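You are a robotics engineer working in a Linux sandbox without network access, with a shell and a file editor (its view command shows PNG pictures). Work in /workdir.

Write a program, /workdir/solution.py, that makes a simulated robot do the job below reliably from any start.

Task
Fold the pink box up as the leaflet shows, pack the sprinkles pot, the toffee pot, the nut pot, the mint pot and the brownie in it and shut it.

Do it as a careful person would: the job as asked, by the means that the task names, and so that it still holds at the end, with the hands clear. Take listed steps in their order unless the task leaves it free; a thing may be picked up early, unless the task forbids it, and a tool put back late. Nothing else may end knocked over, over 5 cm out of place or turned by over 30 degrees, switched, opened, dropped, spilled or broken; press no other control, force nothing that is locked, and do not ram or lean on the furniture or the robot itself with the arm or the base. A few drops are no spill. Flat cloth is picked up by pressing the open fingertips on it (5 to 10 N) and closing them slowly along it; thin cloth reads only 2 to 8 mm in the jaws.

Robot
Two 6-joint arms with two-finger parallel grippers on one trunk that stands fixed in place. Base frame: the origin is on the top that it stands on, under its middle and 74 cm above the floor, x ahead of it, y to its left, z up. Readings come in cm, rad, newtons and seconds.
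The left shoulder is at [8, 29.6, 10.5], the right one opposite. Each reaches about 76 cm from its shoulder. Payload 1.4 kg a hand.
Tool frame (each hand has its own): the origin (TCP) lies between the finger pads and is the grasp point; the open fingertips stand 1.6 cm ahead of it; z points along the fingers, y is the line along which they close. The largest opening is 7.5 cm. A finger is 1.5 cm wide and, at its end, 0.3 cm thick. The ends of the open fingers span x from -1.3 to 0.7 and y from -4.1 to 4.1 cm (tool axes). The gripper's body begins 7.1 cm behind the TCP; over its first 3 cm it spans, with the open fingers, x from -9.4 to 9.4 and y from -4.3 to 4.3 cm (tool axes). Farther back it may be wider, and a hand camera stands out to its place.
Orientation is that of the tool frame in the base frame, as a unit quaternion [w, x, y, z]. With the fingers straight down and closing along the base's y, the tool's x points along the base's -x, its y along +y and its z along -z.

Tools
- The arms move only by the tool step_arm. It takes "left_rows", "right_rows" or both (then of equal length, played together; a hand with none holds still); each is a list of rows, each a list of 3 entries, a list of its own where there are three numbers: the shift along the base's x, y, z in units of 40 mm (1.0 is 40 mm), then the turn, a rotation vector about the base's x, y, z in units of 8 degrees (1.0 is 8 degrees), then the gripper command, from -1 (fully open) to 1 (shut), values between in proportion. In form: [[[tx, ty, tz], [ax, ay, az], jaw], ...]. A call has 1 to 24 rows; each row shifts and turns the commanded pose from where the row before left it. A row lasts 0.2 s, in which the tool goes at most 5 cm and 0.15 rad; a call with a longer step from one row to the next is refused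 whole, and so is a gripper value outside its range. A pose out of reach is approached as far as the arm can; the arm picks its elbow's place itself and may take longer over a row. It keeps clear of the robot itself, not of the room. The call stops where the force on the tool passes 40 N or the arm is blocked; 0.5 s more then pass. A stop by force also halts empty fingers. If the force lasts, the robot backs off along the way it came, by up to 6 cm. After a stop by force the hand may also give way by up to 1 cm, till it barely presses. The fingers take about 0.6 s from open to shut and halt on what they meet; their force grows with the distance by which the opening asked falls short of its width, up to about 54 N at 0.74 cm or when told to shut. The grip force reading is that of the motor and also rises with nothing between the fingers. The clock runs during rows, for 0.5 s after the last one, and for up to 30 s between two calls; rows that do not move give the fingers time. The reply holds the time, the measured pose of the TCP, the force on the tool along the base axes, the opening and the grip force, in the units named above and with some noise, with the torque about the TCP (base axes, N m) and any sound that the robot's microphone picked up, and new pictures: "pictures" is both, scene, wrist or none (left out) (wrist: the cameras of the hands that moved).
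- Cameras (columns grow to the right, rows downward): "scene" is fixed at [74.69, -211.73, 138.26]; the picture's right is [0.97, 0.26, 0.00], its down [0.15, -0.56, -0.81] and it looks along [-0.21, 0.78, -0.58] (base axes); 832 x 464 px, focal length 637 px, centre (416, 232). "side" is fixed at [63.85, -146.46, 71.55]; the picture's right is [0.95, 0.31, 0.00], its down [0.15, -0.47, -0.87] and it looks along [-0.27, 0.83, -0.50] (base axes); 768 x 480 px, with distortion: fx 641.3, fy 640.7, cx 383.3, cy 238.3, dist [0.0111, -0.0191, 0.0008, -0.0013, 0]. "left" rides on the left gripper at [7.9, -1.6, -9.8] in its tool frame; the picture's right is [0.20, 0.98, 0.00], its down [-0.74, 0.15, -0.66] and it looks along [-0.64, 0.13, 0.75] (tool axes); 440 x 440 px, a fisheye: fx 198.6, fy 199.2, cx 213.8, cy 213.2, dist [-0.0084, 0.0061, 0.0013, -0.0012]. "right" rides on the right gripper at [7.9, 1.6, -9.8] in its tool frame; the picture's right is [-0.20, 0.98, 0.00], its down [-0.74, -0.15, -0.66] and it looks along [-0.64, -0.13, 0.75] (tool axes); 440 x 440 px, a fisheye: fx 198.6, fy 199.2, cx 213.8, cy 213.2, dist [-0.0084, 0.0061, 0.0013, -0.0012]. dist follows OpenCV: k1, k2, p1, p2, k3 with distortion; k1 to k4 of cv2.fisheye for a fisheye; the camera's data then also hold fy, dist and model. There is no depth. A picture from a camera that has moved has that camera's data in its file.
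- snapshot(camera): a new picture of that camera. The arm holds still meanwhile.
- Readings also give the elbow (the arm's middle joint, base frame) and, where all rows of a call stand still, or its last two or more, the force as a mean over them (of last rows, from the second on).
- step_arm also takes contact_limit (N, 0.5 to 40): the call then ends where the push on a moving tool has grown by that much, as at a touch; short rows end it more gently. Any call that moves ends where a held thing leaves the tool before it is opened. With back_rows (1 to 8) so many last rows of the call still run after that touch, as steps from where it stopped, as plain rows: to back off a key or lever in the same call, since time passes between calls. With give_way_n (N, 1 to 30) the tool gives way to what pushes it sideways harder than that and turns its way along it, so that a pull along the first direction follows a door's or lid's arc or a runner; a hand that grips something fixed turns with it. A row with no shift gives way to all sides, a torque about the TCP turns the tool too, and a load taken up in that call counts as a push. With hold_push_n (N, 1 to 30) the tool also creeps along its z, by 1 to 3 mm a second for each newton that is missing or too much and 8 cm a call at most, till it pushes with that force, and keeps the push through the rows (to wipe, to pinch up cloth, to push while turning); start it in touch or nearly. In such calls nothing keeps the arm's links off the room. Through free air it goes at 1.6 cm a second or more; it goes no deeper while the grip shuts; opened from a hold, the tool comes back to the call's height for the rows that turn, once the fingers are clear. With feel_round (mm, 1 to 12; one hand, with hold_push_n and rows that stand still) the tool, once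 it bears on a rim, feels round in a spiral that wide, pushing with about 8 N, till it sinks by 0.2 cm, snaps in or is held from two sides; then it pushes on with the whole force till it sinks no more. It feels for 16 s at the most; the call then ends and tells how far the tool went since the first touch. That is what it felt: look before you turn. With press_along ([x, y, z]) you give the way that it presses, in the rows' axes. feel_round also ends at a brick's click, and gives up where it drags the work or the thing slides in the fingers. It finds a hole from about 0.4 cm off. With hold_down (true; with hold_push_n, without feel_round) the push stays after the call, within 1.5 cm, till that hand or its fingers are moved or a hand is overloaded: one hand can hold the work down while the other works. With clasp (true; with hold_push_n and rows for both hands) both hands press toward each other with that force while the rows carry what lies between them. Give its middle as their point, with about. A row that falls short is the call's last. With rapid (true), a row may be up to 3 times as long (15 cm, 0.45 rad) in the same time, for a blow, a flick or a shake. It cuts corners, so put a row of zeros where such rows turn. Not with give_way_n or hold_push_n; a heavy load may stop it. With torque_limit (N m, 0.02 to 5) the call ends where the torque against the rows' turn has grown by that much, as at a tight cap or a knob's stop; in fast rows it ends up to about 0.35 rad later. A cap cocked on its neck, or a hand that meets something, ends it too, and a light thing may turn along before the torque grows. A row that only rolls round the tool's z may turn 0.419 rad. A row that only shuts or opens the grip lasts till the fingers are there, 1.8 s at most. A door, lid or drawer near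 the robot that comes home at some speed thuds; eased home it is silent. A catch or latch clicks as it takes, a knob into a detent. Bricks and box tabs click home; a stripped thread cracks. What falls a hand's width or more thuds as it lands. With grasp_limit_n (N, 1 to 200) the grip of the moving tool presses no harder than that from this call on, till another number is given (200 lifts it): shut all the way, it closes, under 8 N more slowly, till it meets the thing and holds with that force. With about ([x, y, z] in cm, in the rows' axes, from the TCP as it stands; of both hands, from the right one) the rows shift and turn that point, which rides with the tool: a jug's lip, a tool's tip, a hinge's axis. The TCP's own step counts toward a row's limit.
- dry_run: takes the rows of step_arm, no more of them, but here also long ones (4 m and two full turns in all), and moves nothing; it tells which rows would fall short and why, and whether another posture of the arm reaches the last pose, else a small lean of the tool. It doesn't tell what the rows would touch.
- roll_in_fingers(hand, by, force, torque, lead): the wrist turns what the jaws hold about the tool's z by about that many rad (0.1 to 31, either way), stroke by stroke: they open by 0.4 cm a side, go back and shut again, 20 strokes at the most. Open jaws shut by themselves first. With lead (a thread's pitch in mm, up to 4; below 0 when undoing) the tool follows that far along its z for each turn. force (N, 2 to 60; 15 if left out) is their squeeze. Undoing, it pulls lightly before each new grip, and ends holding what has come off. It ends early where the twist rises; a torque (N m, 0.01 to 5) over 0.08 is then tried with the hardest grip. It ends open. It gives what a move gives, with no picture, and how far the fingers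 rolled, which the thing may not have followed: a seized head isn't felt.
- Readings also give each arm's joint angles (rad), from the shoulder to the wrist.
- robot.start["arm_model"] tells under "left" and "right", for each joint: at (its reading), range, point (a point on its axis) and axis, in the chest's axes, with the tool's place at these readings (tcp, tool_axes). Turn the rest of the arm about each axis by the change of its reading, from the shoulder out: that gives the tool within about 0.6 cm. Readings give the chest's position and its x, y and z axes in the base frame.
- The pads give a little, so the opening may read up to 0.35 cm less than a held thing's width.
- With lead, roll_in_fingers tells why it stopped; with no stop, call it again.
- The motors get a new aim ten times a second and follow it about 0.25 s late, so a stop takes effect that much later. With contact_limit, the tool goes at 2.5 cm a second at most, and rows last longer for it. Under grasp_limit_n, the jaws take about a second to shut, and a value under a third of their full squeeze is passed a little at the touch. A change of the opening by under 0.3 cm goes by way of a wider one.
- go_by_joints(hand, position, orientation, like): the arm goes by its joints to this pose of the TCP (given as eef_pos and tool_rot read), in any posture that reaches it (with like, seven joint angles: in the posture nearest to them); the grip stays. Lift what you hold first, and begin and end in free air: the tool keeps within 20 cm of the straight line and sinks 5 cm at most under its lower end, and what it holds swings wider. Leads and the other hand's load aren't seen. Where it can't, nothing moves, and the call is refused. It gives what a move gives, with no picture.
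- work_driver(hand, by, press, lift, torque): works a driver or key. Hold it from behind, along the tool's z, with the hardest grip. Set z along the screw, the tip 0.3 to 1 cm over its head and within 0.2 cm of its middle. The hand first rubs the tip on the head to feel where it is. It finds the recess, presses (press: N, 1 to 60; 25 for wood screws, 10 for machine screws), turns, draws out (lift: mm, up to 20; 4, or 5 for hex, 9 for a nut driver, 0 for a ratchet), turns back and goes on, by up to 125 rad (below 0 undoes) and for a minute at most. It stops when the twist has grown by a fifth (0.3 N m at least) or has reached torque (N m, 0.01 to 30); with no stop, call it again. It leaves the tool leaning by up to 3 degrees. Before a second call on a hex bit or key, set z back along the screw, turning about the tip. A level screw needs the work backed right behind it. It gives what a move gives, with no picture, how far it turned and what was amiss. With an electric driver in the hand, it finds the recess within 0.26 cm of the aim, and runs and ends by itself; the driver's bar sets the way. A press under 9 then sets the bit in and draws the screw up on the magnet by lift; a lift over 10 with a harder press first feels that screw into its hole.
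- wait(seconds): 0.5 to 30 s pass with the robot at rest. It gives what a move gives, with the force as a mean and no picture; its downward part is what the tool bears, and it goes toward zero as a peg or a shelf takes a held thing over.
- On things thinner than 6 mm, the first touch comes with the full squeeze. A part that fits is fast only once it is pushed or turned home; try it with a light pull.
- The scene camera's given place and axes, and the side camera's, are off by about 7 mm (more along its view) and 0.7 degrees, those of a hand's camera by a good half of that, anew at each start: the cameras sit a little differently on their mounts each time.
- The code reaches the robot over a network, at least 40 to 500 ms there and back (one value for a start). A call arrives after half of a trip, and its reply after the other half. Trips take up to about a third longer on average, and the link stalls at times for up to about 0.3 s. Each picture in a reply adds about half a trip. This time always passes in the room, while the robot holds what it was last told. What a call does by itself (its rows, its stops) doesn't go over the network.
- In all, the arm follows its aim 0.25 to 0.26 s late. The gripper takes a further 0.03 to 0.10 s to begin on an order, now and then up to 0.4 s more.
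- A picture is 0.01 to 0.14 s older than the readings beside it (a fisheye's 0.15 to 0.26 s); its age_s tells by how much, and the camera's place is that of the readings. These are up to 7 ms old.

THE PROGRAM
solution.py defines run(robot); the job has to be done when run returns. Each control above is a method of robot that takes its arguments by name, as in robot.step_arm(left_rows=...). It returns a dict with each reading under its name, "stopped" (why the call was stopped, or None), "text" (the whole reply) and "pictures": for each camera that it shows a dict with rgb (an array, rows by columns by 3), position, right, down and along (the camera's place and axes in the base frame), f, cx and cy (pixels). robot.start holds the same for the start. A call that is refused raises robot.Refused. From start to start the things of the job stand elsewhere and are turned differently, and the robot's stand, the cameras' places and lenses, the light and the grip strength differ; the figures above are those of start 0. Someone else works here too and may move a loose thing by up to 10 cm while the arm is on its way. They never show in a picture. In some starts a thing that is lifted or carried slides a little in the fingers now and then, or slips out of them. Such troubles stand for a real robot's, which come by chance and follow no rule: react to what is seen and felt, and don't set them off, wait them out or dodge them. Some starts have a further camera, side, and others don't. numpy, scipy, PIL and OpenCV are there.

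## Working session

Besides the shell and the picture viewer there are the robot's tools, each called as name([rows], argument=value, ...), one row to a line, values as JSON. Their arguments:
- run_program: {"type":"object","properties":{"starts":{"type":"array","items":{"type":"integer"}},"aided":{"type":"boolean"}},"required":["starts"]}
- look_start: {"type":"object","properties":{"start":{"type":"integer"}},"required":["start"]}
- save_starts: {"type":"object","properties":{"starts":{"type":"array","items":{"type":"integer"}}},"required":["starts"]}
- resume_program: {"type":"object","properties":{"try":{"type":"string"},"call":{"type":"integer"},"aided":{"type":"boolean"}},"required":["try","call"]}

Start 0 reads:
clock: 0.0
left_eef_pos: [30.16, 24.14, 18.12]
left_tool_rot: [0.242, 0.006, 0.968, -0.064]
left_wrist_force: [-0.2, 0.7, -1.0]
left_torque: [-0.01, -0.02, -0.01]
left_opening: 7.51
left_grip_force: 0.1
left_joint angles: [0.18, -0.368, 0.0, 1.936, 1.068, 1.531, 0.178]
left_elbow: [-1.23, 31.44, 35.06]
right_eef_pos: [15.72, -53.67, 13.07]
right_tool_rot: [-0.006, 0.004, 1.0, 0.003]
right_wrist_force: [-1.0, -0.3, 0.3]
right_torque: [-0.03, 0.01, 0.0]
right_opening: 7.52
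right_grip_force: 0.0
right_joint angles: [-1.03, 0.023, 0.0, 1.782, 1.346, 1.578, -1.021]
right_elbow: [7.37, -32.15, 36.68]
chest position: [-0.01, 0.01, 10.51]
chest axes: [[1.0, 0.0, 0.0], [0.0, 1.0, 0.0], [0.0, 0.0, 1.0]]
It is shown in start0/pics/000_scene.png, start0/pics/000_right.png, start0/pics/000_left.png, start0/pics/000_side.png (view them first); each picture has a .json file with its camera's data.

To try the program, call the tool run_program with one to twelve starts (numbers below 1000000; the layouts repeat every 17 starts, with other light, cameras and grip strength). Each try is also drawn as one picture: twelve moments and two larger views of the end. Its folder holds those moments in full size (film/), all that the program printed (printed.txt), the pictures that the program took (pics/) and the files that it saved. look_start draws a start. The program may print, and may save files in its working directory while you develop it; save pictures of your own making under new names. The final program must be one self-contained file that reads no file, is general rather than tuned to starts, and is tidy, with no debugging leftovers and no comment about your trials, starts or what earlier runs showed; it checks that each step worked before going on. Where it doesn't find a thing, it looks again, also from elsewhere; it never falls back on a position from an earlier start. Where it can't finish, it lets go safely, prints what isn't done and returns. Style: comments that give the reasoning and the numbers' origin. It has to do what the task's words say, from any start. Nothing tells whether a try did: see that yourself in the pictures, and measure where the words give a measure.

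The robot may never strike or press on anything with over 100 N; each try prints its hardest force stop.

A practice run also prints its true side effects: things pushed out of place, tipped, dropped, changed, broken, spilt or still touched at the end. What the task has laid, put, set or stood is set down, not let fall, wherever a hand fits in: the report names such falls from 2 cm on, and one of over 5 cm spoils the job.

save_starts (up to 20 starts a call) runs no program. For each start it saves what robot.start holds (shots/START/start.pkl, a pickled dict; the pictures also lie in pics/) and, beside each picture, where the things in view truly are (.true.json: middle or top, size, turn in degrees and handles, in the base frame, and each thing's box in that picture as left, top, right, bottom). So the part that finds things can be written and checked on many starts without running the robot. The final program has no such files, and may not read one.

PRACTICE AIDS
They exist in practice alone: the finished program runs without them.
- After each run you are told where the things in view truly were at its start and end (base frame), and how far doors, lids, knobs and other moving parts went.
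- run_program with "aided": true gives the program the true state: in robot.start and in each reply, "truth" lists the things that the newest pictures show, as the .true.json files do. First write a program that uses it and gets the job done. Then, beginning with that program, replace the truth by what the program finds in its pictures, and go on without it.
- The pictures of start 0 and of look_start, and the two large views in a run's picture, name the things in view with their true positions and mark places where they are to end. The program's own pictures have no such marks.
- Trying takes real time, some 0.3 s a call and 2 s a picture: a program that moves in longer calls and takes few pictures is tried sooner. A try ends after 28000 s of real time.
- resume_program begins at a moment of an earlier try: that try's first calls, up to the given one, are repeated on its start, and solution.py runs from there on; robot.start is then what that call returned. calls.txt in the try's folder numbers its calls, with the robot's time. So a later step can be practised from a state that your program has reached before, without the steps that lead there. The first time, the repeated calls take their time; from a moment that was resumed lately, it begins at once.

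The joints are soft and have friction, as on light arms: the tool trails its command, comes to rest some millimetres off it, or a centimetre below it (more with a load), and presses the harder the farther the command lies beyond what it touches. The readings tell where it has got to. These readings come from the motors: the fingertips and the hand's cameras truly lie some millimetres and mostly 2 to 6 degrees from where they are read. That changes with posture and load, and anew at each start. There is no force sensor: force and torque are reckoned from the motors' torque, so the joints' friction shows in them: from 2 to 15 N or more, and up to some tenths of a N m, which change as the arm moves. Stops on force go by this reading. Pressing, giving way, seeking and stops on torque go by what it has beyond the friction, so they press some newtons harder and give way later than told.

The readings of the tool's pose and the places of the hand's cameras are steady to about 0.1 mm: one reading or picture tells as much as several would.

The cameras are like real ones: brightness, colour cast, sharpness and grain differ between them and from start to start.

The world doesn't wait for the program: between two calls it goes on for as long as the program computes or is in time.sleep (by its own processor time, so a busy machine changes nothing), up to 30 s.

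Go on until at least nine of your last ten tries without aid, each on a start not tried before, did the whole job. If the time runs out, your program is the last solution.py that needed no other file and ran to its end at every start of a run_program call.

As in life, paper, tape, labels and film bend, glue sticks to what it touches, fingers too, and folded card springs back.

```bash
cd /workdir; ls -laR . | head -60; for f in start0/pics/*.json; do echo $f; cat $f; echo; done; nproc; free -g; python3 -c "import numpy, scipy, cv2, PIL; print(numpy.__version__, scipy.__version__, cv2.__version__, PIL.__version__)"
```

```text
.:
total 16
drwxr-xr-x  4 agent agent 4096 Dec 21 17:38 .
drwxr-xr-x 22 root  root  4096 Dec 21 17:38 ..
drwxr-xr-x  2 agent agent 4096 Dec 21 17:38 pics
drwxr-xr-x  3 agent agent 4096 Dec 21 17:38 start0

./pics:
total 8
drwxr-xr-x 2 agent agent 4096 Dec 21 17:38 .
drwxr-xr-x 4 agent agent 4096 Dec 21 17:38 ..

./start0:
total 12
drwxr-xr-x 3 agent agent 4096 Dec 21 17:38 .
drwxr-xr-x 4 agent agent 4096 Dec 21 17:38 ..
drwxr-xr-x 2 agent agent 4096 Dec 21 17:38 pics

./start0/pics:
total 1464
drwxr-xr-x 2 agent agent   4096 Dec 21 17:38 .
drwxr-xr-x 3 agent agent   4096 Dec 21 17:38 ..
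-rw-r--r-- 1 agent agent    272 Jan  1  1970 000_left.json
-rw-r--r-- 1 agent agent 213598 Jan  1  1970 000_left.png
-rw-r--r-- 1 agent agent    272 Jan  1  1970 000_right.json
-rw-r--r-- 1 agent agent 249650 Jan  1  1970 000_right.png
-rw-r--r-- 1 agent agent    196 Jan  1  1970 000_scene.json
-rw-r--r-- 1 agent agent 528242 Jan  1  1970 000_scene.png
-rw-r--r-- 1 agent agent    271 Jan  1  1970 000_side.json
-rw-r--r-- 1 agent agent 478402 Jan  1  1970 000_side.png
start0/pics/000_left.json
{"position": [18.61, 23.58, 23.11], "right": [-0.138, 0.9671, -0.2136], "down": [0.3497, 0.2493, 0.9031], "along": [0.9267, 0.0499, -0.3726], "f": 198.6, "cx": 213.8, "cy": 213.2, "fy": 199.2, "dist": [-0.0084, 0.0061, 0.0013, -0.0012], "model": "fisheye", "age_s": 0.164}
start0/pics/000_right.json
{"position": [8.02, -52.02, 22.99], "right": [0.2111, 0.9775, 0.0026], "down": [0.744, -0.1624, 0.6481], "along": [0.6339, -0.1349, -0.7615], "f": 198.6, "cx": 213.8, "cy": 213.2, "fy": 199.2, "dist": [-0.0084, 0.0061, 0.0013, -0.0012], "model": "fisheye", "age_s": 0.169}
start0/pics/000_scene.json
{"position": [74.69, -211.73, 138.26], "right": [0.9667, 0.2559, 0.0], "down": [0.1496, -0.565, -0.8114], "along": [-0.2077, 0.7844, -0.5845], "f": 637.4, "cx": 416.0, "cy": 232.0, "age_s": 0.033}
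start0/pics/000_side.json
{"position": [63.85, -146.46, 71.55], "right": [0.952, 0.306, 0.0], "down": [0.1521, -0.4733, -0.8676], "along": [-0.2655, 0.826, -0.4972], "f": 641.3, "cx": 383.3, "cy": 238.3, "fy": 640.7, "dist": [0.0111, -0.0191, 0.0008, -0.0013, 0], "model": "radial", "age_s": 0.03}
2
               total        used        free      shared  buff/cache   available
Mem:               3           0           3           0           0           3
Swap:              0           0           0
2.3.5 1.16.1 4.12.0 12.3.0
```

View /workdir/start0/pics/000_scene.png

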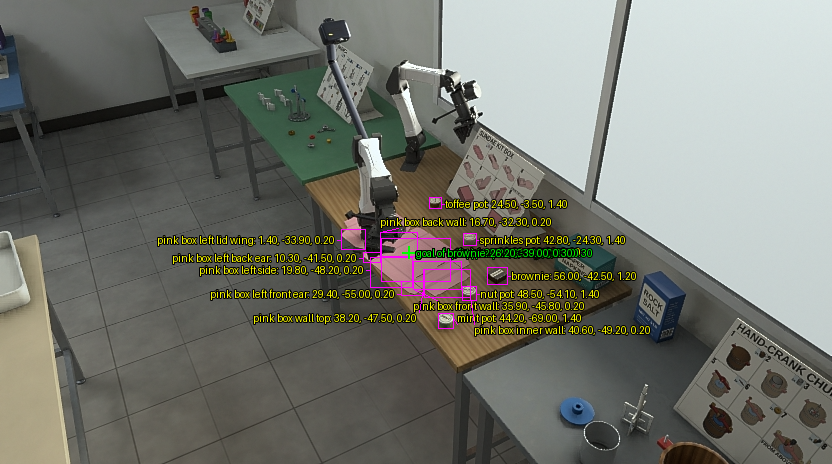

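View /workdir/start0/pics/000_side.png

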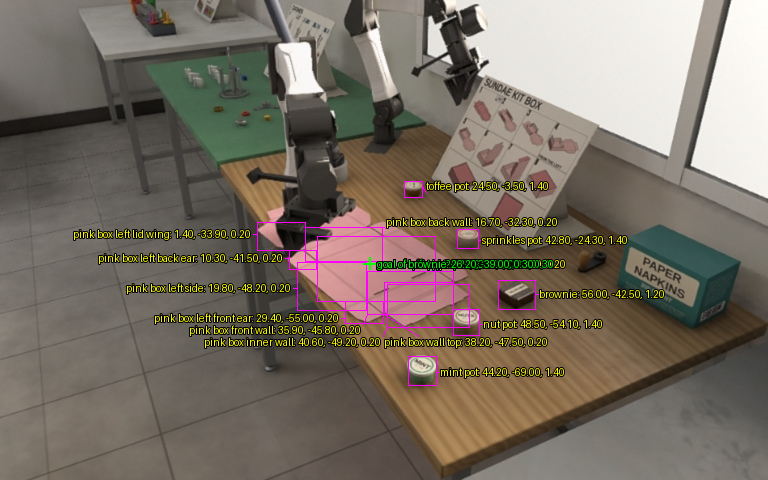

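View /workdir/start0/pics/000_left.png

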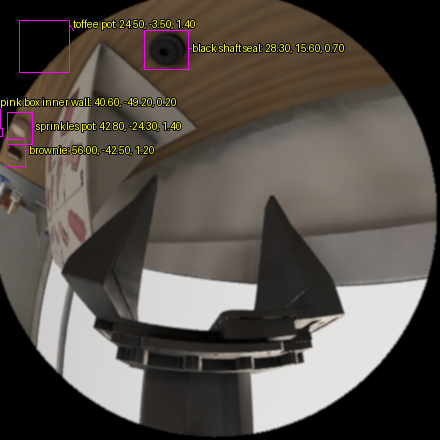

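View /workdir/start0/pics/000_right.png

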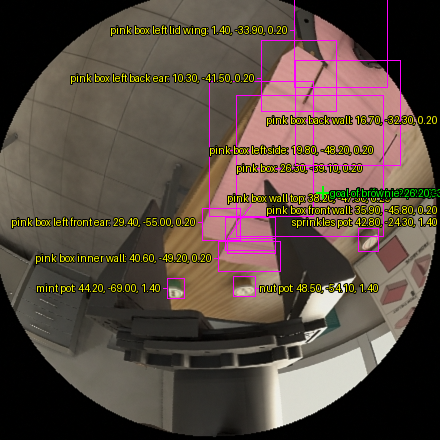

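save_starts(starts=[0,1,2,3,4,5,6,7,8,9,10,11,12,13,14,15,16])

```text
shots/0: start.pkl, pics/000_scene.true.json, pics/000_right.true.json, pics/000_left.true.json, pics/000_side.true.json
shots/1: start.pkl, pics/000_scene.true.json, pics/000_right.true.json, pics/000_left.true.json, pics/000_side.true.json
shots/2: start.pkl, pics/000_scene.true.json, pics/000_right.true.json, pics/000_left.true.json, pics/000_side.true.json
shots/3: start.pkl, pics/000_scene.true.json, pics/000_right.true.json, pics/000_left.true.json, pics/000_side.true.json
shots/4: start.pkl, pics/000_scene.true.json, pics/000_right.true.json, pics/000_left.true.json, pics/000_side.true.json
start 5: the simulator could not run this start; take another
shots/6: start.pkl, pics/000_scene.true.json, pics/000_right.true.json, pics/000_left.true.json, pics/000_side.true.json
shots/7: start.pkl, pics/000_scene.true.json, pics/000_right.true.json, pics/000_left.true.json, pics/000_side.true.json
shots/8: start.pkl, pics/000_scene.true.json, pics/000_right.true.json, pics/000_left.true.json, pics/000_side.true.json
shots/9: start.pkl, pics/000_scene.true.json, pics/000_right.true.json, pics/000_left.true.json, pics/000_side.true.json
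shots/10: start.pkl, pics/000_scene.true.json, pics/000_right.true.json, pics/000_left.true.json, pics/000_side.true.json
shots/11: start.pkl, pics/000_scene.true.json, pics/000_right.true.json, pics/000_left.true.json, pics/000_side.true.json
shots/12: start.pkl, pics/000_scene.true.json, pics/000_right.true.json, pics/000_left.true.json, pics/000_side.true.json
shots/13: start.pkl, pics/000_scene.true.json, pics/000_right.true.json, pics/000_left.true.json, pics/000_side.true.json
shots/14: start.pkl, pics/000_scene.true.json, pics/000_right.true.json, pics/000_left.true.json, pics/000_side.true.json
shots/15: start.pkl, pics/000_scene.true.json, pics/000_right.true.json, pics/000_left.true.json, pics/000_side.true.json
shots/16: start.pkl, pics/000_scene.true.json, pics/000_right.true.json, pics/000_left.true.json, pics/000_side.true.json
```

```bash
cd /workdir; ls -R shots/0; cat shots/0/pics/000_scene.true.json; echo; python3 -c "
import pickle
d=pickle.load(open('shots/0/start.pkl','rb'))
for k,v in d.items():
    if k=='pictures':
        for c,p in v.items(): print(c,{a:(b.shape if hasattr(b,'shape') and b.ndim>1 else b) for a,b in p.items()})
    else: print(k,':',v)
"
```

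```text
shots/0:
pics
start.pkl

shots/0/pics:
000_left.json
000_left.png
000_left.true.json
000_right.json
000_right.png
000_right.true.json
000_scene.json
000_scene.png
000_scene.true.json
000_side.json
000_side.png
000_side.true.json
{"time_s": 0.0, "things": [{"name": "pink box", "centre": [26.3, -39.1, 0.2], "size": [17.3, 18.3, 0.3], "yaw": 55.0, "tilt": 0, "foot_top_z": [0.0, 0.3], "box": [381, 238, 450, 281]}, {"name": "sprinkles pot", "centre": [42.8, -24.3, 1.4], "size": [4.6, 4.6, 2.7], "yaw": -168.0, "tilt": 0, "foot_top_z": [0.0, 2.7], "box": [463, 233, 476, 245]}, {"name": "pink box inside", "top": [26.2, -39.0, 0.3], "size": [14.6, 14.6], "yaw": 55.0}, {"name": "toffee pot", "centre": [24.5, -3.5, 1.4], "size": [4.6, 4.6, 2.7], "yaw": -76.0, "tilt": 0, "foot_top_z": [0.0, 2.7], "box": [429, 197, 441, 208]}, {"name": "nut pot", "centre": [48.5, -54.1, 1.4], "size": [4.6, 4.6, 2.7], "yaw": 12.0, "tilt": 0, "foot_top_z": [0.0, 2.7], "box": [462, 286, 476, 300]}, {"name": "mint pot", "centre": [44.2, -69.0, 1.4], "size": [4.6, 4.6, 2.7], "yaw": -23.0, "tilt": 0, "foot_top_z": [0.0, 2.7], "box": [438, 313, 453, 328]}, {"name": "brownie", "centre": [56.0, -42.5, 1.2], "size": [5.0, 5.0, 2.4], "yaw": -126.0, "tilt": 0, "foot_top_z": [0.0, 2.4], "box": [487, 267, 507, 284]}, {"name": "pink box left side", "centre": [19.8, -48.2, 0.2], "moves": "turns", "axis": [-0.82, 0.58, 0.0], "pivot": [21.3, -46.1, 0.2], "now": 0.0, "shut_open": [90.0, 0.0], "box": [370, 257, 412, 287]}, {"name": "pink box left back ear", "centre": [10.3, -41.5, 0.2], "handles": [[9.1, -39.4, 0.2]], "moves": "turns", "axis": [0.58, 0.82, 0.0], "pivot": [12.6, -43.2, 0.2], "now": 0.0, "shut_open": [90.0, 0.0], "box": [363, 252, 380, 262]}, {"name": "pink box left front ear", "centre": [29.4, -55.0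, 0.2], "handles": [[31.9, -55.5, 0.2]], "moves": "turns", "axis": [-0.58, -0.82, 0.0], "pivot": [27.0, -53.4, 0.2], "now": -0.0, "shut_open": [90.0, 0.0], "box": [401, 281, 423, 295]}, {"name": "black shaft seal", "centre": [28.3, 15.6, 0.7], "size": [4.2, 4.0, 1.4], "yaw": -43.0, "tilt": 0, "foot_top_z": [0.0, 1.4]}, {"name": "pink box back wall", "centre": [16.7, -32.3, 0.2], "moves": "turns", "axis": [0.58, 0.82, 0.0], "pivot": [18.8, -33.8, 0.2], "now": -0.0, "shut_open": [90.0, 0.0], "box": [380, 232, 417, 256]}, {"name": "pink box front wall", "centre": [35.9, -45.8, 0.2], "moves": "turns", "axis": [-0.58, -0.82, 0.0], "pivot": [33.8, -44.4, 0.2], "now": -0.0, "shut_open": [90.0, 0.0], "box": [413, 261, 461, 289]}, {"name": "pink box wall top", "centre": [38.2, -47.5, 0.2], "moves": "turns", "axis": [-0.58, -0.82, 0.0], "pivot": [37.9, -47.3, 0.2], "now": -0.0, "shut_open": [90.0, 0.0], "box": [423, 269, 461, 289]}, {"name": "pink box left lid wing", "centre": [1.4, -33.9, 0.2], "handles": [[-0.4, -34.5, 0.2]], "moves": "turns", "axis": [-0.82, 0.58, 0.0], "pivot": [2.8, -32.5, 0.2], "now": 0.0, "shut_open": [90.0, 0.0], "box": [341, 229, 365, 249]}, {"name": "pink box inner wall", "centre": [40.6, -49.2, 0.2], "handles": [[41.9, -50.1, 0.2]], "moves": "turns", "axis": [-0.58, -0.82, 0.0], "pivot": [38.5, -47.7, 0.2], "now": -0.0, "shut_open": [90.0, 0.0], "box": [424, 269, 470, 297]}]}
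stopped : None
text : clock: 0.0
left_eef_pos: [30.16, 24.14, 18.12]
left_tool_rot: [0.242, 0.006, 0.968, -0.064]
left_wrist_force: [-0.2, 0.7, -1.0]
left_torque: [-0.01, -0.02, -0.01]
left_opening: 7.51
left_grip_force: 0.1
left_joint angles: [0.18, -0.368, 0.0, 1.936, 1.068, 1.531, 0.178]
left_elbow: [-1.23, 31.44, 35.06]
right_eef_pos: [15.72, -53.67, 13.07]
right_tool_rot: [-0.006, 0.004, 1.0, 0.003]
right_wrist_force: [-1.0, -0.3, 0.3]
right_torque: [-0.03, 0.01, 0.0]
right_opening: 7.52
right_grip_force: 0.0
right_joint angles: [-1.03, 0.023, 0.0, 1.782, 1.346, 1.578, -1.021]
right_elbow: [7.37, -32.15, 36.68]
chest position: [-0.01, 0.01, 10.51]
chest axes: [[1.0, 0.0, 0.0], [0.0, 1.0, 0.0], [0.0, 0.0, 1.0]]
clock : 0.0
left_eef_pos : [30.16, 24.14, 18.12]
left_tool_rot : [0.242, 0.006, 0.968, -0.064]
left_wrist_force : [-0.2, 0.7, -1.0]
left_torque : [-0.01, -0.02, -0.01]
left_opening : 7.51
left_grip_force : 0.1
left_joint angles : [0.18, -0.368, 0.0, 1.936, 1.068, 1.531, 0.178]
left_elbow : [-1.23, 31.44, 35.06]
right_eef_pos : [15.72, -53.67, 13.07]
right_tool_rot : [-0.006, 0.004, 1.0, 0.003]
right_wrist_force : [-1.0, -0.3, 0.3]
right_torque : [-0.03, 0.01, 0.0]
right_opening : 7.52
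right_grip_force : 0.0
right_joint angles : [-1.03, 0.023, 0.0, 1.782, 1.346, 1.578, -1.021]
right_elbow : [7.37, -32.15, 36.68]
chest position : [-0.01, 0.01, 10.51]
chest axes : [[1.0, 0.0, 0.0], [0.0, 1.0, 0.0], [0.0, 0.0, 1.0]]
scene {'position': array([  74.69, -211.73,  138.26]), 'right': array([0.9667, 0.2559, 0.    ]), 'down': array([ 0.1496, -0.565 , -0.8114]), 'along': array([-0.2077,  0.7844, -0.5845]), 'f': 637.4, 'cx': 416.0, 'cy': 232.0, 'age_s': 0.033, 'rgb': (464, 832, 3)}
right {'position': array([  8.02, -52.02,  22.99]), 'right': array([0.2111, 0.9775, 0.0026]), 'down': array([ 0.744 , -0.1624,  0.6481]), 'along': array([ 0.6339, -0.1349, -0.7615]), 'f': 198.6, 'cx': 213.8, 'cy': 213.2, 'fy': 199.2, 'dist': array([-0.0084,  0.0061,  0.0013, -0.0012]), 'model': 'fisheye', 'age_s': 0.169, 'rgb': (440, 440, 3)}
left {'position': array([18.61, 23.58, 23.11]), 'right': array([-0.138 ,  0.9671, -0.2136]), 'down': array([0.3497, 0.2493, 0.9031]), 'along': array([ 0.9267,  0.0499, -0.3726]), 'f': 198.6, 'cx': 213.8, 'cy': 213.2, 'fy': 199.2, 'dist': array([-0.0084,  0.0061,  0.0013, -0.0012]), 'model': 'fisheye', 'age_s': 0.164, 'rgb': (440, 440, 3)}
side {'position': array([  63.85, -146.46,   71.55]), 'right': array([0.952, 0.306, 0.   ]), 'down': array([ 0.1521, -0.4733, -0.8676]), 'along': array([-0.2655,  0.826 , -0.4972]), 'f': 641.3, 'cx': 383.3, 'cy': 238.3, 'fy': 640.7, 'dist': array([ 0.0111, -0.0191,  0.0008, -0.0013,  0.    ]), 'model': 'radial', 'age_s': 0.03, 'rgb': (480, 768, 3)}
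arm_model : {'left': {'at': [0.17907, -0.36757, 0.0, 1.93627, 1.06814, 1.52996, 0.17802], 'range': [[-2.58309, 3.01942], [-1.53589, 2.05949], [0.0, 0.0], [0.03491, 3.05433], [-1.53589, 1.53589], [0.03491, 3.10669], [-2.05949, 2.05949]], 'point': [[6.0, 30.0, -4.09], [7.97, 29.64, 0.0], [7.97, 29.64, 0.0], [-1.37, 31.33, 24.64], [22.73, 26.97, 30.69], [29.65, 25.72, 26.13], [27.9, 25.89, 21.13]], 'axis': [[0.0, 0.0, -1.0], [0.1782, 0.984, 0.0], [0.0, 0.0, 0.0], [0.1782, 0.984, 0.0], [0.1782, 0.984, 0.0], [0.8612, -0.1559, 0.4838], [-0.4684, 0.1263, 0.8745]], 'slides': [False, False, False, False, False, False, False], 'tcp': [30.15, 24.15, 7.61], 'tool_axes': [[-0.8825, -0.02, -0.4698], [0.0418, 0.9918, -0.1208], [0.4684, -0.1263, -0.8745]]}, 'right': {'at': [-1.02922, 0.02251, 0.0, 1.78268, 1.34635, 1.5783, -1.02032], 'range': [[-2.58309, 3.01942], [-1.53589, 2.05949], [0.0, 0.0], [0.03491, 3.05433], [-1.53589, 1.53589], [0.03491, 3.10669], [-2.05949, 2.05949]], 'point': [[6.0, -30.0, -4.09], [7.03, -31.71, 0.0], [7.03, -31.71, 0.0], [7.34, -32.22, 26.4], [20.34, -53.83, 26.54], [22.34, -57.16, 19.1], [20.26, -53.76, 15.61]], 'axis': [[0.0, 0.0, 1.0], [0.8569, 0.5155, 0.0], [0.0, 0.0, 0.0], [0.8569, 0.5155, 0.0], [0.8569, 0.5155, 0.0], [-0.5155, 0.8568, 0.0099], [-0.0114, 0.0046, -0.9999]], 'slides': [False, False, False, False, False, False, False], 'tcp': [15.71, -53.66, 2.57], 'tool_axes': [[-0.9999, 0.0088, 0.0115], [0.0088, 1.0, 0.0045], [-0.0114, 0.0046, -0.9999]]}}
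```

```bash
cd /workdir; python3 -c "
import json,glob,pickle,os
for s in range(17):
    if not os.path.exists(f'shots/{s}'): continue
    d=pickle.load(open(f'shots/{s}/start.pkl','rb'))
    print('=====',s,list(d['pictures']), d['left_eef_pos'],d['right_eef_pos'],d['chest position'], d['pictures']['scene']['position'], d['pictures']['scene']['rgb'].shape,d['pictures']['scene']['f'])
    th={}
    for f in glob.glob(f'shots/{s}/pics/*.true.json'):
        for t in json.load(open(f))['things']: th[t['name']]=t
    for n,t in th.items():
        if 'moves' in t: continue
        print('  ',n,t.get('centre',t.get('top')),t.get('size'),t.get('yaw'))
    print('   parts:',[n[9:] for n,t in th.items() if 'moves' in t])
"
```

```text
===== 0 ['scene', 'right', 'left', 'side'] [30.16, 24.14, 18.12] [15.72, -53.67, 13.07] [-0.01, 0.01, 10.51] [  74.69 -211.73  138.26] (464, 832, 3) 637.4
   pink box [26.3, -39.1, 0.2] [17.3, 18.3, 0.3] 55.0
   sprinkles pot [42.8, -24.3, 1.4] [4.6, 4.6, 2.7] -168.0
   pink box inside [26.2, -39.0, 0.3] [14.6, 14.6] 55.0
   toffee pot [24.5, -3.5, 1.4] [4.6, 4.6, 2.7] -76.0
   nut pot [48.5, -54.1, 1.4] [4.6, 4.6, 2.7] 12.0
   mint pot [44.2, -69.0, 1.4] [4.6, 4.6, 2.7] -23.0
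   brownie [56.0, -42.5, 1.2] [5.0, 5.0, 2.4] -126.0
   black shaft seal [28.3, 15.6, 0.7] [4.2, 4.0, 1.4] -43.0
   parts: ['left side', 'left back ear', 'left front ear', 'back wall', 'front wall', 'wall top', 'left lid wing', 'inner wall']
===== 1 ['scene', 'right', 'left', 'side'] [39.94, 29.65, 13.02] [39.95, -29.72, 13.06] [0.02, -0.0, 10.49] [106.35 115.25 139.13] (464, 832, 3) 637.4
   pink box [24.5, 22.6, 0.2] [17.3, 18.3, 0.3] -148.0
   sprinkles pot [1.1, 51.3, 1.4] [4.6, 4.6, 2.7] 20.0
   pink box inside [24.6, 22.4, 0.3] [14.6, 14.6] -148.0
   toffee pot [0.9, -12.4, 1.4] [4.6, 4.6, 2.7] 49.0
   nut pot [29.2, 53.5, 1.4] [4.6, 4.6, 2.7] 78.0
   mint pot [12.3, 58.5, 1.4] [4.6, 4.6, 2.7] -160.0
   brownie [9.2, 69.4, 1.2] [5.0, 5.0, 2.4] 0.0
   parts: ['left side', 'left back ear', 'left front ear', 'back wall', 'front wall', 'left lid wing', 'lid flap', 'wall top', 'inner wall']
===== 2 ['scene', 'right', 'left', 'side'] [30.18, 24.18, 18.12] [15.7, -53.69, 13.09] [0.02, -0.01, 10.51] [ 50.98 -84.78  94.45] (464, 832, 3) 493.2
   pink box [30.5, -24.3, 0.2] [17.3, 18.3, 0.3] 56.0
   sprinkles pot [34.8, -53.0, 1.4] [4.6, 4.6, 2.7] -60.0
   pink box inside [30.4, -24.2, 0.3] [14.6, 14.6] 56.0
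   toffee pot [22.9, 6.5, 1.4] [4.6, 4.6, 2.7] 92.0
   nut pot [63.5, -57.9, 1.4] [4.6, 4.6, 2.7] -28.0
   mint pot [49.3, -52.5, 1.4] [4.6, 4.6, 2.7] 53.0
   brownie [54.3, -47.4, 1.2] [5.0, 5.0, 2.4] 122.0
   black shaft seal [28.3, 15.6, 0.7] [4.2, 4.0, 1.4] -43.0
   parts: ['left side', 'left front ear', 'left back ear', 'right lid wing', 'front wall', 'wall top', 'inner wall', 'left lid wing']
===== 3 ['scene', 'right', 'left', 'side'] [30.15, 24.14, 18.13] [15.73, -53.68, 13.07] [-0.01, -0.01, 10.51] [  41.71 -109.35   73.03] (464, 832, 3) 635.2
   pink box [28.0, -39.6, 0.2] [17.3, 18.3, 0.3] 65.0
   sprinkles pot [63.9, -45.2, 1.4] [4.6, 4.6, 2.7] -133.0
   pink box inside [27.8, -39.6, 0.3] [14.6, 14.6] 65.0
   toffee pot [25.9, -4.9, 1.4] [4.6, 4.6, 2.7] -165.0
   nut pot [50.9, -29.2, 1.4] [4.6, 4.6, 2.7] 129.0
   mint pot [53.1, -51.7, 1.4] [4.6, 4.6, 2.7] 152.0
   brownie [54.9, -60.0, 1.2] [5.0, 5.0, 2.4] -46.0
   black shaft seal [28.3, 15.6, 0.7] [4.2, 4.0, 1.4] -43.0
   parts: ['left side', 'left back ear', 'left front ear', 'back wall', 'left lid wing', 'front wall', 'lid', 'wall top']
===== 4 ['scene', 'right', 'left', 'side'] [30.21, 24.3, 29.52] [15.74, -53.69, 13.09] [0.0, -0.01, 10.48] [ 51.19 -74.85  96.41] (464, 832, 3) 516.8
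   pink box [21.2, -21.1, 0.2] [17.3, 18.3, 0.3] 47.0
   sprinkles pot [50.4, -45.2, 1.4] [4.6, 4.6, 2.7] 98.0
   pink box inside [21.1, -21.0, 0.3] [14.6, 14.6] 47.0
   toffee pot [18.2, 1.6, 1.4] [4.6, 4.6, 2.7] 178.0
   nut pot [37.9, -56.3, 1.4] [4.6, 4.6, 2.7] -170.0
   mint pot [43.0, -49.7, 1.4] [4.6, 4.6, 2.7] -138.0
   brownie [51.9, -26.7, 1.2] [5.0, 5.0, 2.4] 58.0
   black shaft seal [21.2, 22.6, 0.7] [4.2, 4.0, 1.4] -43.0
   box leaflet [39.7, 4.1, 13.3] [42.0, 19.3, 26.5] -37.0
   parts: ['left front ear', 'left side', 'inner wall', 'wall top', 'front wall', 'left back ear', 'right front ear']
===== 6 ['scene', 'right', 'left', 'side'] [30.14, 24.13, 18.11] [15.67, -53.67, 13.09] [-0.01, 0.01, 10.5] [ 86.26 -74.31  87.15] (464, 832, 3) 589.0
   pink box [26.8, -35.0, 0.2] [17.3, 18.3, 0.3] 29.0
   sprinkles pot [69.1, -41.8, 1.4] [4.6, 4.6, 2.7] 131.0
   pink box inside [26.7, -34.9, 0.3] [14.6, 14.6] 29.0
   toffee pot [23.9, 0.9, 1.4] [4.6, 4.6, 2.7] 123.0
   nut pot [61.3, -36.6, 1.4] [4.6, 4.6, 2.7] -108.0
   mint pot [58.0, -59.2, 1.4] [4.6, 4.6, 2.7] 119.0
   brownie [47.4, -53.4, 1.2] [5.0, 5.0, 2.4] 48.0
   black shaft seal [28.3, 15.6, 0.7] [4.2, 4.0, 1.4] -43.0
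   parts: ['left front ear', 'left side', 'front wall', 'wall top', 'inner wall', 'left back ear', 'back wall', 'right front ear']
===== 7 ['scene', 'right', 'left', 'side'] [30.16, 24.13, 18.1] [15.72, -53.69, 13.06] [-0.01, 0.01, 10.51] [  38.82 -107.79   79.44] (464, 832, 3) 606.1
   pink box [25.7, -34.1, 0.2] [17.3, 18.3, 0.3] 55.0
   sprinkles pot [46.0, -63.7, 1.4] [4.6, 4.6, 2.7] -59.0
   pink box inside [25.5, -34.0, 0.3] [14.6, 14.6] 55.0
   toffee pot [13.7, 2.0, 1.4] [4.6, 4.6, 2.7] 96.0
   nut pot [36.8, -59.5, 1.4] [4.6, 4.6, 2.7] 80.0
   mint pot [44.5, -53.8, 1.4] [4.6, 4.6, 2.7] -53.0
   brownie [60.7, -49.4, 1.2] [5.0, 5.0, 2.4] -48.0
   black shaft seal [28.3, 15.6, 0.7] [4.2, 4.0, 1.4] -43.0
   parts: ['left side', 'left front ear', 'left back ear', 'front wall', 'wall top', 'back wall', 'inner wall', 'left lid wing']
===== 8 ['scene', 'right', 'left', 'side'] [30.17, 24.14, 18.11] [15.73, -53.7, 13.11] [0.0, -0.02, 10.5] [  64.33 -130.27   98.44] (464, 832, 3) 637.4
   pink box [24.2, -37.0, 0.2] [17.3, 18.3, 0.3] 58.0
   sprinkles pot [55.9, -40.4, 1.4] [4.6, 4.6, 2.7] 70.0
   pink box inside [24.1, -36.9, 0.3] [14.6, 14.6] 58.0
   toffee pot [26.2, -2.6, 1.4] [4.6, 4.6, 2.7] 29.0
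   nut pot [48.3, -53.3, 1.4] [4.6, 4.6, 2.7] -91.0
   mint pot [58.1, -55.6, 1.4] [4.6, 4.6, 2.7] -99.0
   brownie [43.2, -24.4, 1.2] [5.0, 5.0, 2.4] 114.0
   black shaft seal [28.3, 15.6, 0.7] [4.2, 4.0, 1.4] -43.0
   parts: ['left side', 'left front ear', 'left back ear', 'front wall', 'wall top', 'back wall', 'inner wall', 'left lid wing']
===== 9 ['scene', 'right', 'left', 'side'] [30.15, 24.13, 18.09] [15.69, -53.69, 13.06] [-0.01, 0.0, 10.49] [  71.19 -106.85   73.8 ] (464, 832, 3) 535.7
   pink box [27.6, -28.6, 0.2] [17.3, 18.3, 0.3] 55.0
   sprinkles pot [55.1, -45.6, 1.4] [4.6, 4.6, 2.7] -38.0
   pink box inside [27.5, -28.5, 0.3] [14.6, 14.6] 55.0
   toffee pot [20.1, 0.4, 1.4] [4.6, 4.6, 2.7] -152.0
   nut pot [35.6, -57.5, 1.4] [4.6, 4.6, 2.7] 55.0
   mint pot [42.3, -67.2, 1.4] [4.6, 4.6, 2.7] -33.0
   brownie [63.3, -55.0, 1.2] [5.0, 5.0, 2.4] 154.0
   black shaft seal [28.3, 15.6, 0.7] [4.2, 4.0, 1.4] -43.0
   parts: ['left side', 'left front ear', 'left back ear', 'front wall', 'wall top', 'inner wall', 'back wall', 'left lid wing']
===== 10 ['scene', 'right', 'left', 'side'] [30.18, 24.15, 18.1] [15.72, -53.68, 13.12] [-0.01, 0.01, 10.5] [ 101.43 -214.86  137.11] (464, 832, 3) 637.4
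   pink box [24.4, -39.4, 0.2] [17.3, 18.3, 0.3] 50.0
   sprinkles pot [62.1, -66.4, 1.4] [4.6, 4.6, 2.7] -49.0
   pink box inside [24.3, -39.3, 0.3] [14.6, 14.6] 50.0
   toffee pot [19.6, 0.2, 1.4] [4.6, 4.6, 2.7] -134.0
   nut pot [47.2, -52.9, 1.4] [4.6, 4.6, 2.7] -135.0
   mint pot [50.6, -38.4, 1.4] [4.6, 4.6, 2.7] 155.0
   brownie [61.9, -39.0, 1.2] [5.0, 5.0, 2.4] -82.0
   black shaft seal [28.3, 15.6, 0.7] [4.2, 4.0, 1.4] -43.0
   parts: ['left side', 'left front ear', 'left back ear', 'front wall', 'wall top', 'back wall', 'inner wall', 'left lid wing']
===== 11 ['scene', 'right', 'left', 'side'] [30.17, 24.14, 18.09] [15.73, -53.67, 13.21] [-0.0, -0.0, 10.49] [  28.38 -185.63  103.2 ] (464, 832, 3) 637.4
   pink box [25.6, -36.6, 0.2] [17.3, 18.3, 0.3] 42.0
   sprinkles pot [46.2, -58.3, 1.4] [4.6, 4.6, 2.7] -21.0
   pink box inside [25.5, -36.4, 0.3] [14.6, 14.6] 42.0
   toffee pot [23.2, -4.7, 1.4] [4.6, 4.6, 2.7] -68.0
   nut pot [49.8, -38.4, 1.4] [4.6, 4.6, 2.7] -44.0
   mint pot [58.8, -67.3, 1.4] [4.6, 4.6, 2.7] 92.0
   brownie [62.3, -38.6, 1.2] [5.0, 5.0, 2.4] 147.0
   black shaft seal [28.3, 15.6, 0.7] [4.2, 4.0, 1.4] -43.0
   parts: ['left front ear', 'left side', 'left back ear', 'front wall', 'wall top', 'inner wall', 'back wall', 'left lid wing']
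===== 12 ['scene', 'right', 'left', 'side'] [30.18, 24.09, 18.11] [15.68, -53.66, 13.08] [0.0, 0.01, 10.51] [ 47.86 -97.28  75.07] (464, 832, 3) 552.2
   pink box [30.0, -38.1, 0.2] [17.3, 18.3, 0.3] 73.0
   sprinkles pot [46.1, -47.8, 1.7] [4.6, 4.6, 2.7] 45.0
   pink box inside [29.8, -38.1, 0.3] [14.6, 14.6] 73.0
   toffee pot [17.3, 2.8, 1.4] [4.6, 4.6, 2.7] 23.0
   nut pot [62.6, -33.1, 1.4] [4.6, 4.6, 2.7] 45.0
   mint pot [60.1, -40.7, 1.4] [4.6, 4.6, 2.7] 120.0
   brownie [47.4, -22.8, 1.2] [5.0, 5.0, 2.4] 31.0
   black shaft seal [28.3, 15.6, 0.7] [4.2, 4.0, 1.4] -43.0
   parts: ['left back ear', 'left side', 'left lid wing', 'back wall', 'left front ear', 'lid', 'front wall', 'wall top']
===== 13 ['scene', 'right', 'left', 'side'] [30.16, 24.17, 18.13] [15.75, -53.66, 13.1] [0.02, -0.02, 10.48] [  74.83 -218.62  131.4 ] (464, 832, 3) 637.4
   pink box [26.5, -34.3, 0.2] [17.3, 18.3, 0.3] 55.0
   sprinkles pot [38.9, -18.6, 1.4] [4.6, 4.6, 2.7] 65.0
   pink box inside [26.4, -34.2, 0.3] [14.6, 14.6] 55.0
   toffee pot [12.1, -3.4, 1.4] [4.6, 4.6, 2.7] -96.0
   nut pot [50.3, -65.3, 1.4] [4.6, 4.6, 2.7] -105.0
   mint pot [65.8, -45.8, 1.4] [4.6, 4.6, 2.7] 54.0
   brownie [52.0, -52.4, 1.2] [5.0, 5.0, 2.4] 161.0
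   black shaft seal [28.3, 15.6, 0.7] [4.2, 4.0, 1.4] -43.0
   parts: ['left side', 'left front ear', 'left back ear', 'front wall', 'wall top', 'back wall', 'inner wall', 'left lid wing']
===== 14 ['scene', 'right', 'left', 'side'] [30.17, 24.14, 18.14] [15.75, -53.68, 13.05] [0.0, -0.0, 10.5] [  32.14 -136.33  154.74] (464, 832, 3) 637.4
   pink box [25.5, -36.9, 0.2] [17.3, 18.3, 0.3] 43.0
   sprinkles pot [61.8, -51.4, 1.4] [4.6, 4.6, 2.7] 30.0
   pink box inside [25.4, -36.8, 0.3] [14.6, 14.6] 43.0
   toffee pot [16.4, 4.0, 1.4] [4.6, 4.6, 2.7] 137.0
   nut pot [53.0, -45.7, 1.4] [4.6, 4.6, 2.7] 173.0
   mint pot [53.4, -63.7, 1.4] [4.6, 4.6, 2.7] 171.0
   brownie [65.1, -35.9, 1.2] [5.0, 5.0, 2.4] 168.0
   black shaft seal [28.3, 15.6, 0.7] [4.2, 4.0, 1.4] -43.0
   parts: ['left side', 'left front ear', 'left back ear', 'front wall', 'wall top', 'inner wall', 'back wall', 'left lid wing']
===== 15 ['scene', 'right', 'left', 'side'] [30.16, 24.13, 18.13] [15.72, -53.68, 13.07] [0.01, -0.0, 10.51] [  31.91 -109.24   64.34] (464, 832, 3) 637.4
   pink box [23.6, -38.8, 0.2] [17.3, 18.3, 0.3] 48.0
   sprinkles pot [43.4, -57.0, 1.4] [4.6, 4.6, 2.7] 38.0
   pink box inside [23.4, -38.7, 0.3] [14.6, 14.6] 48.0
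   toffee pot [32.6, -14.6, 1.4] [4.6, 4.6, 2.7] -69.0
   nut pot [43.8, -28.7, 1.4] [4.6, 4.6, 2.7] 160.0
   mint pot [46.9, -41.3, 1.4] [4.6, 4.6, 2.7] 83.0
   brownie [54.2, -31.9, 1.2] [5.0, 5.0, 2.4] 62.0
   black shaft seal [24.7, 19.1, 0.7] [4.2, 4.0, 1.4] -43.0
   parts: ['left side', 'left front ear', 'left back ear', 'front wall', 'wall top', 'inner wall', 'back wall', 'left lid wing']
===== 16 ['scene', 'right', 'left', 'side'] [30.2, 24.14, 18.09] [15.72, -53.69, 13.08] [-0.0, -0.01, 10.5] [ 55.07 -88.67  75.07] (464, 832, 3) 596.6
   pink box [26.8, -27.5, 0.2] [17.3, 18.3, 0.3] 53.0
   sprinkles pot [41.5, -20.9, 1.6] [4.6, 4.6, 2.7] -27.0
   pink box inside [26.7, -27.4, 0.3] [14.6, 14.6] 53.0
   toffee pot [33.0, -11.2, 1.4] [4.6, 4.6, 2.7] 139.0
   nut pot [58.0, -31.1, 1.4] [4.6, 4.6, 2.7] 42.0
   mint pot [49.5, -51.3, 1.4] [4.6, 4.6, 2.7] -127.0
   brownie [55.1, -38.4, 1.2] [5.0, 5.0, 2.4] 124.0
   black shaft seal [28.3, 15.6, 0.7] [4.2, 4.0, 1.4] -43.0
   box leaflet [46.8, -2.1, 13.3] [42.0, 19.3, 26.5] -48.0
   parts: ['left front ear', 'left side', 'left back ear', 'front wall', 'wall top', 'inner wall', 'back wall']
```

```bash
cd /workdir; python3 -c "
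import cv2,numpy as np,os
ims=[cv2.imread(f'shots/{s}/pics/000_scene.png') for s in range(17) if s!=5]
print([i.shape for i in ims])
ims=[cv2.resize(i,(832,464)) for i in ims]
for k in range(2):
    sub=ims[8*k:8*k+8]
    cv2.imwrite(f'pics/m{k}.png',np.vstack([np.hstack(sub[2*r:2*r+2]) for r in range(4)]))
"
```

```text
[(464, 832, 3), (464, 832, 3), (464, 832, 3), (464, 832, 3), (464, 832, 3), (464, 832, 3), (464, 832, 3), (464, 832, 3), (464, 832, 3), (464, 832, 3), (464, 832, 3), (464, 832, 3), (464, 832, 3), (464, 832, 3), (464, 832, 3), (464, 832, 3)]
```

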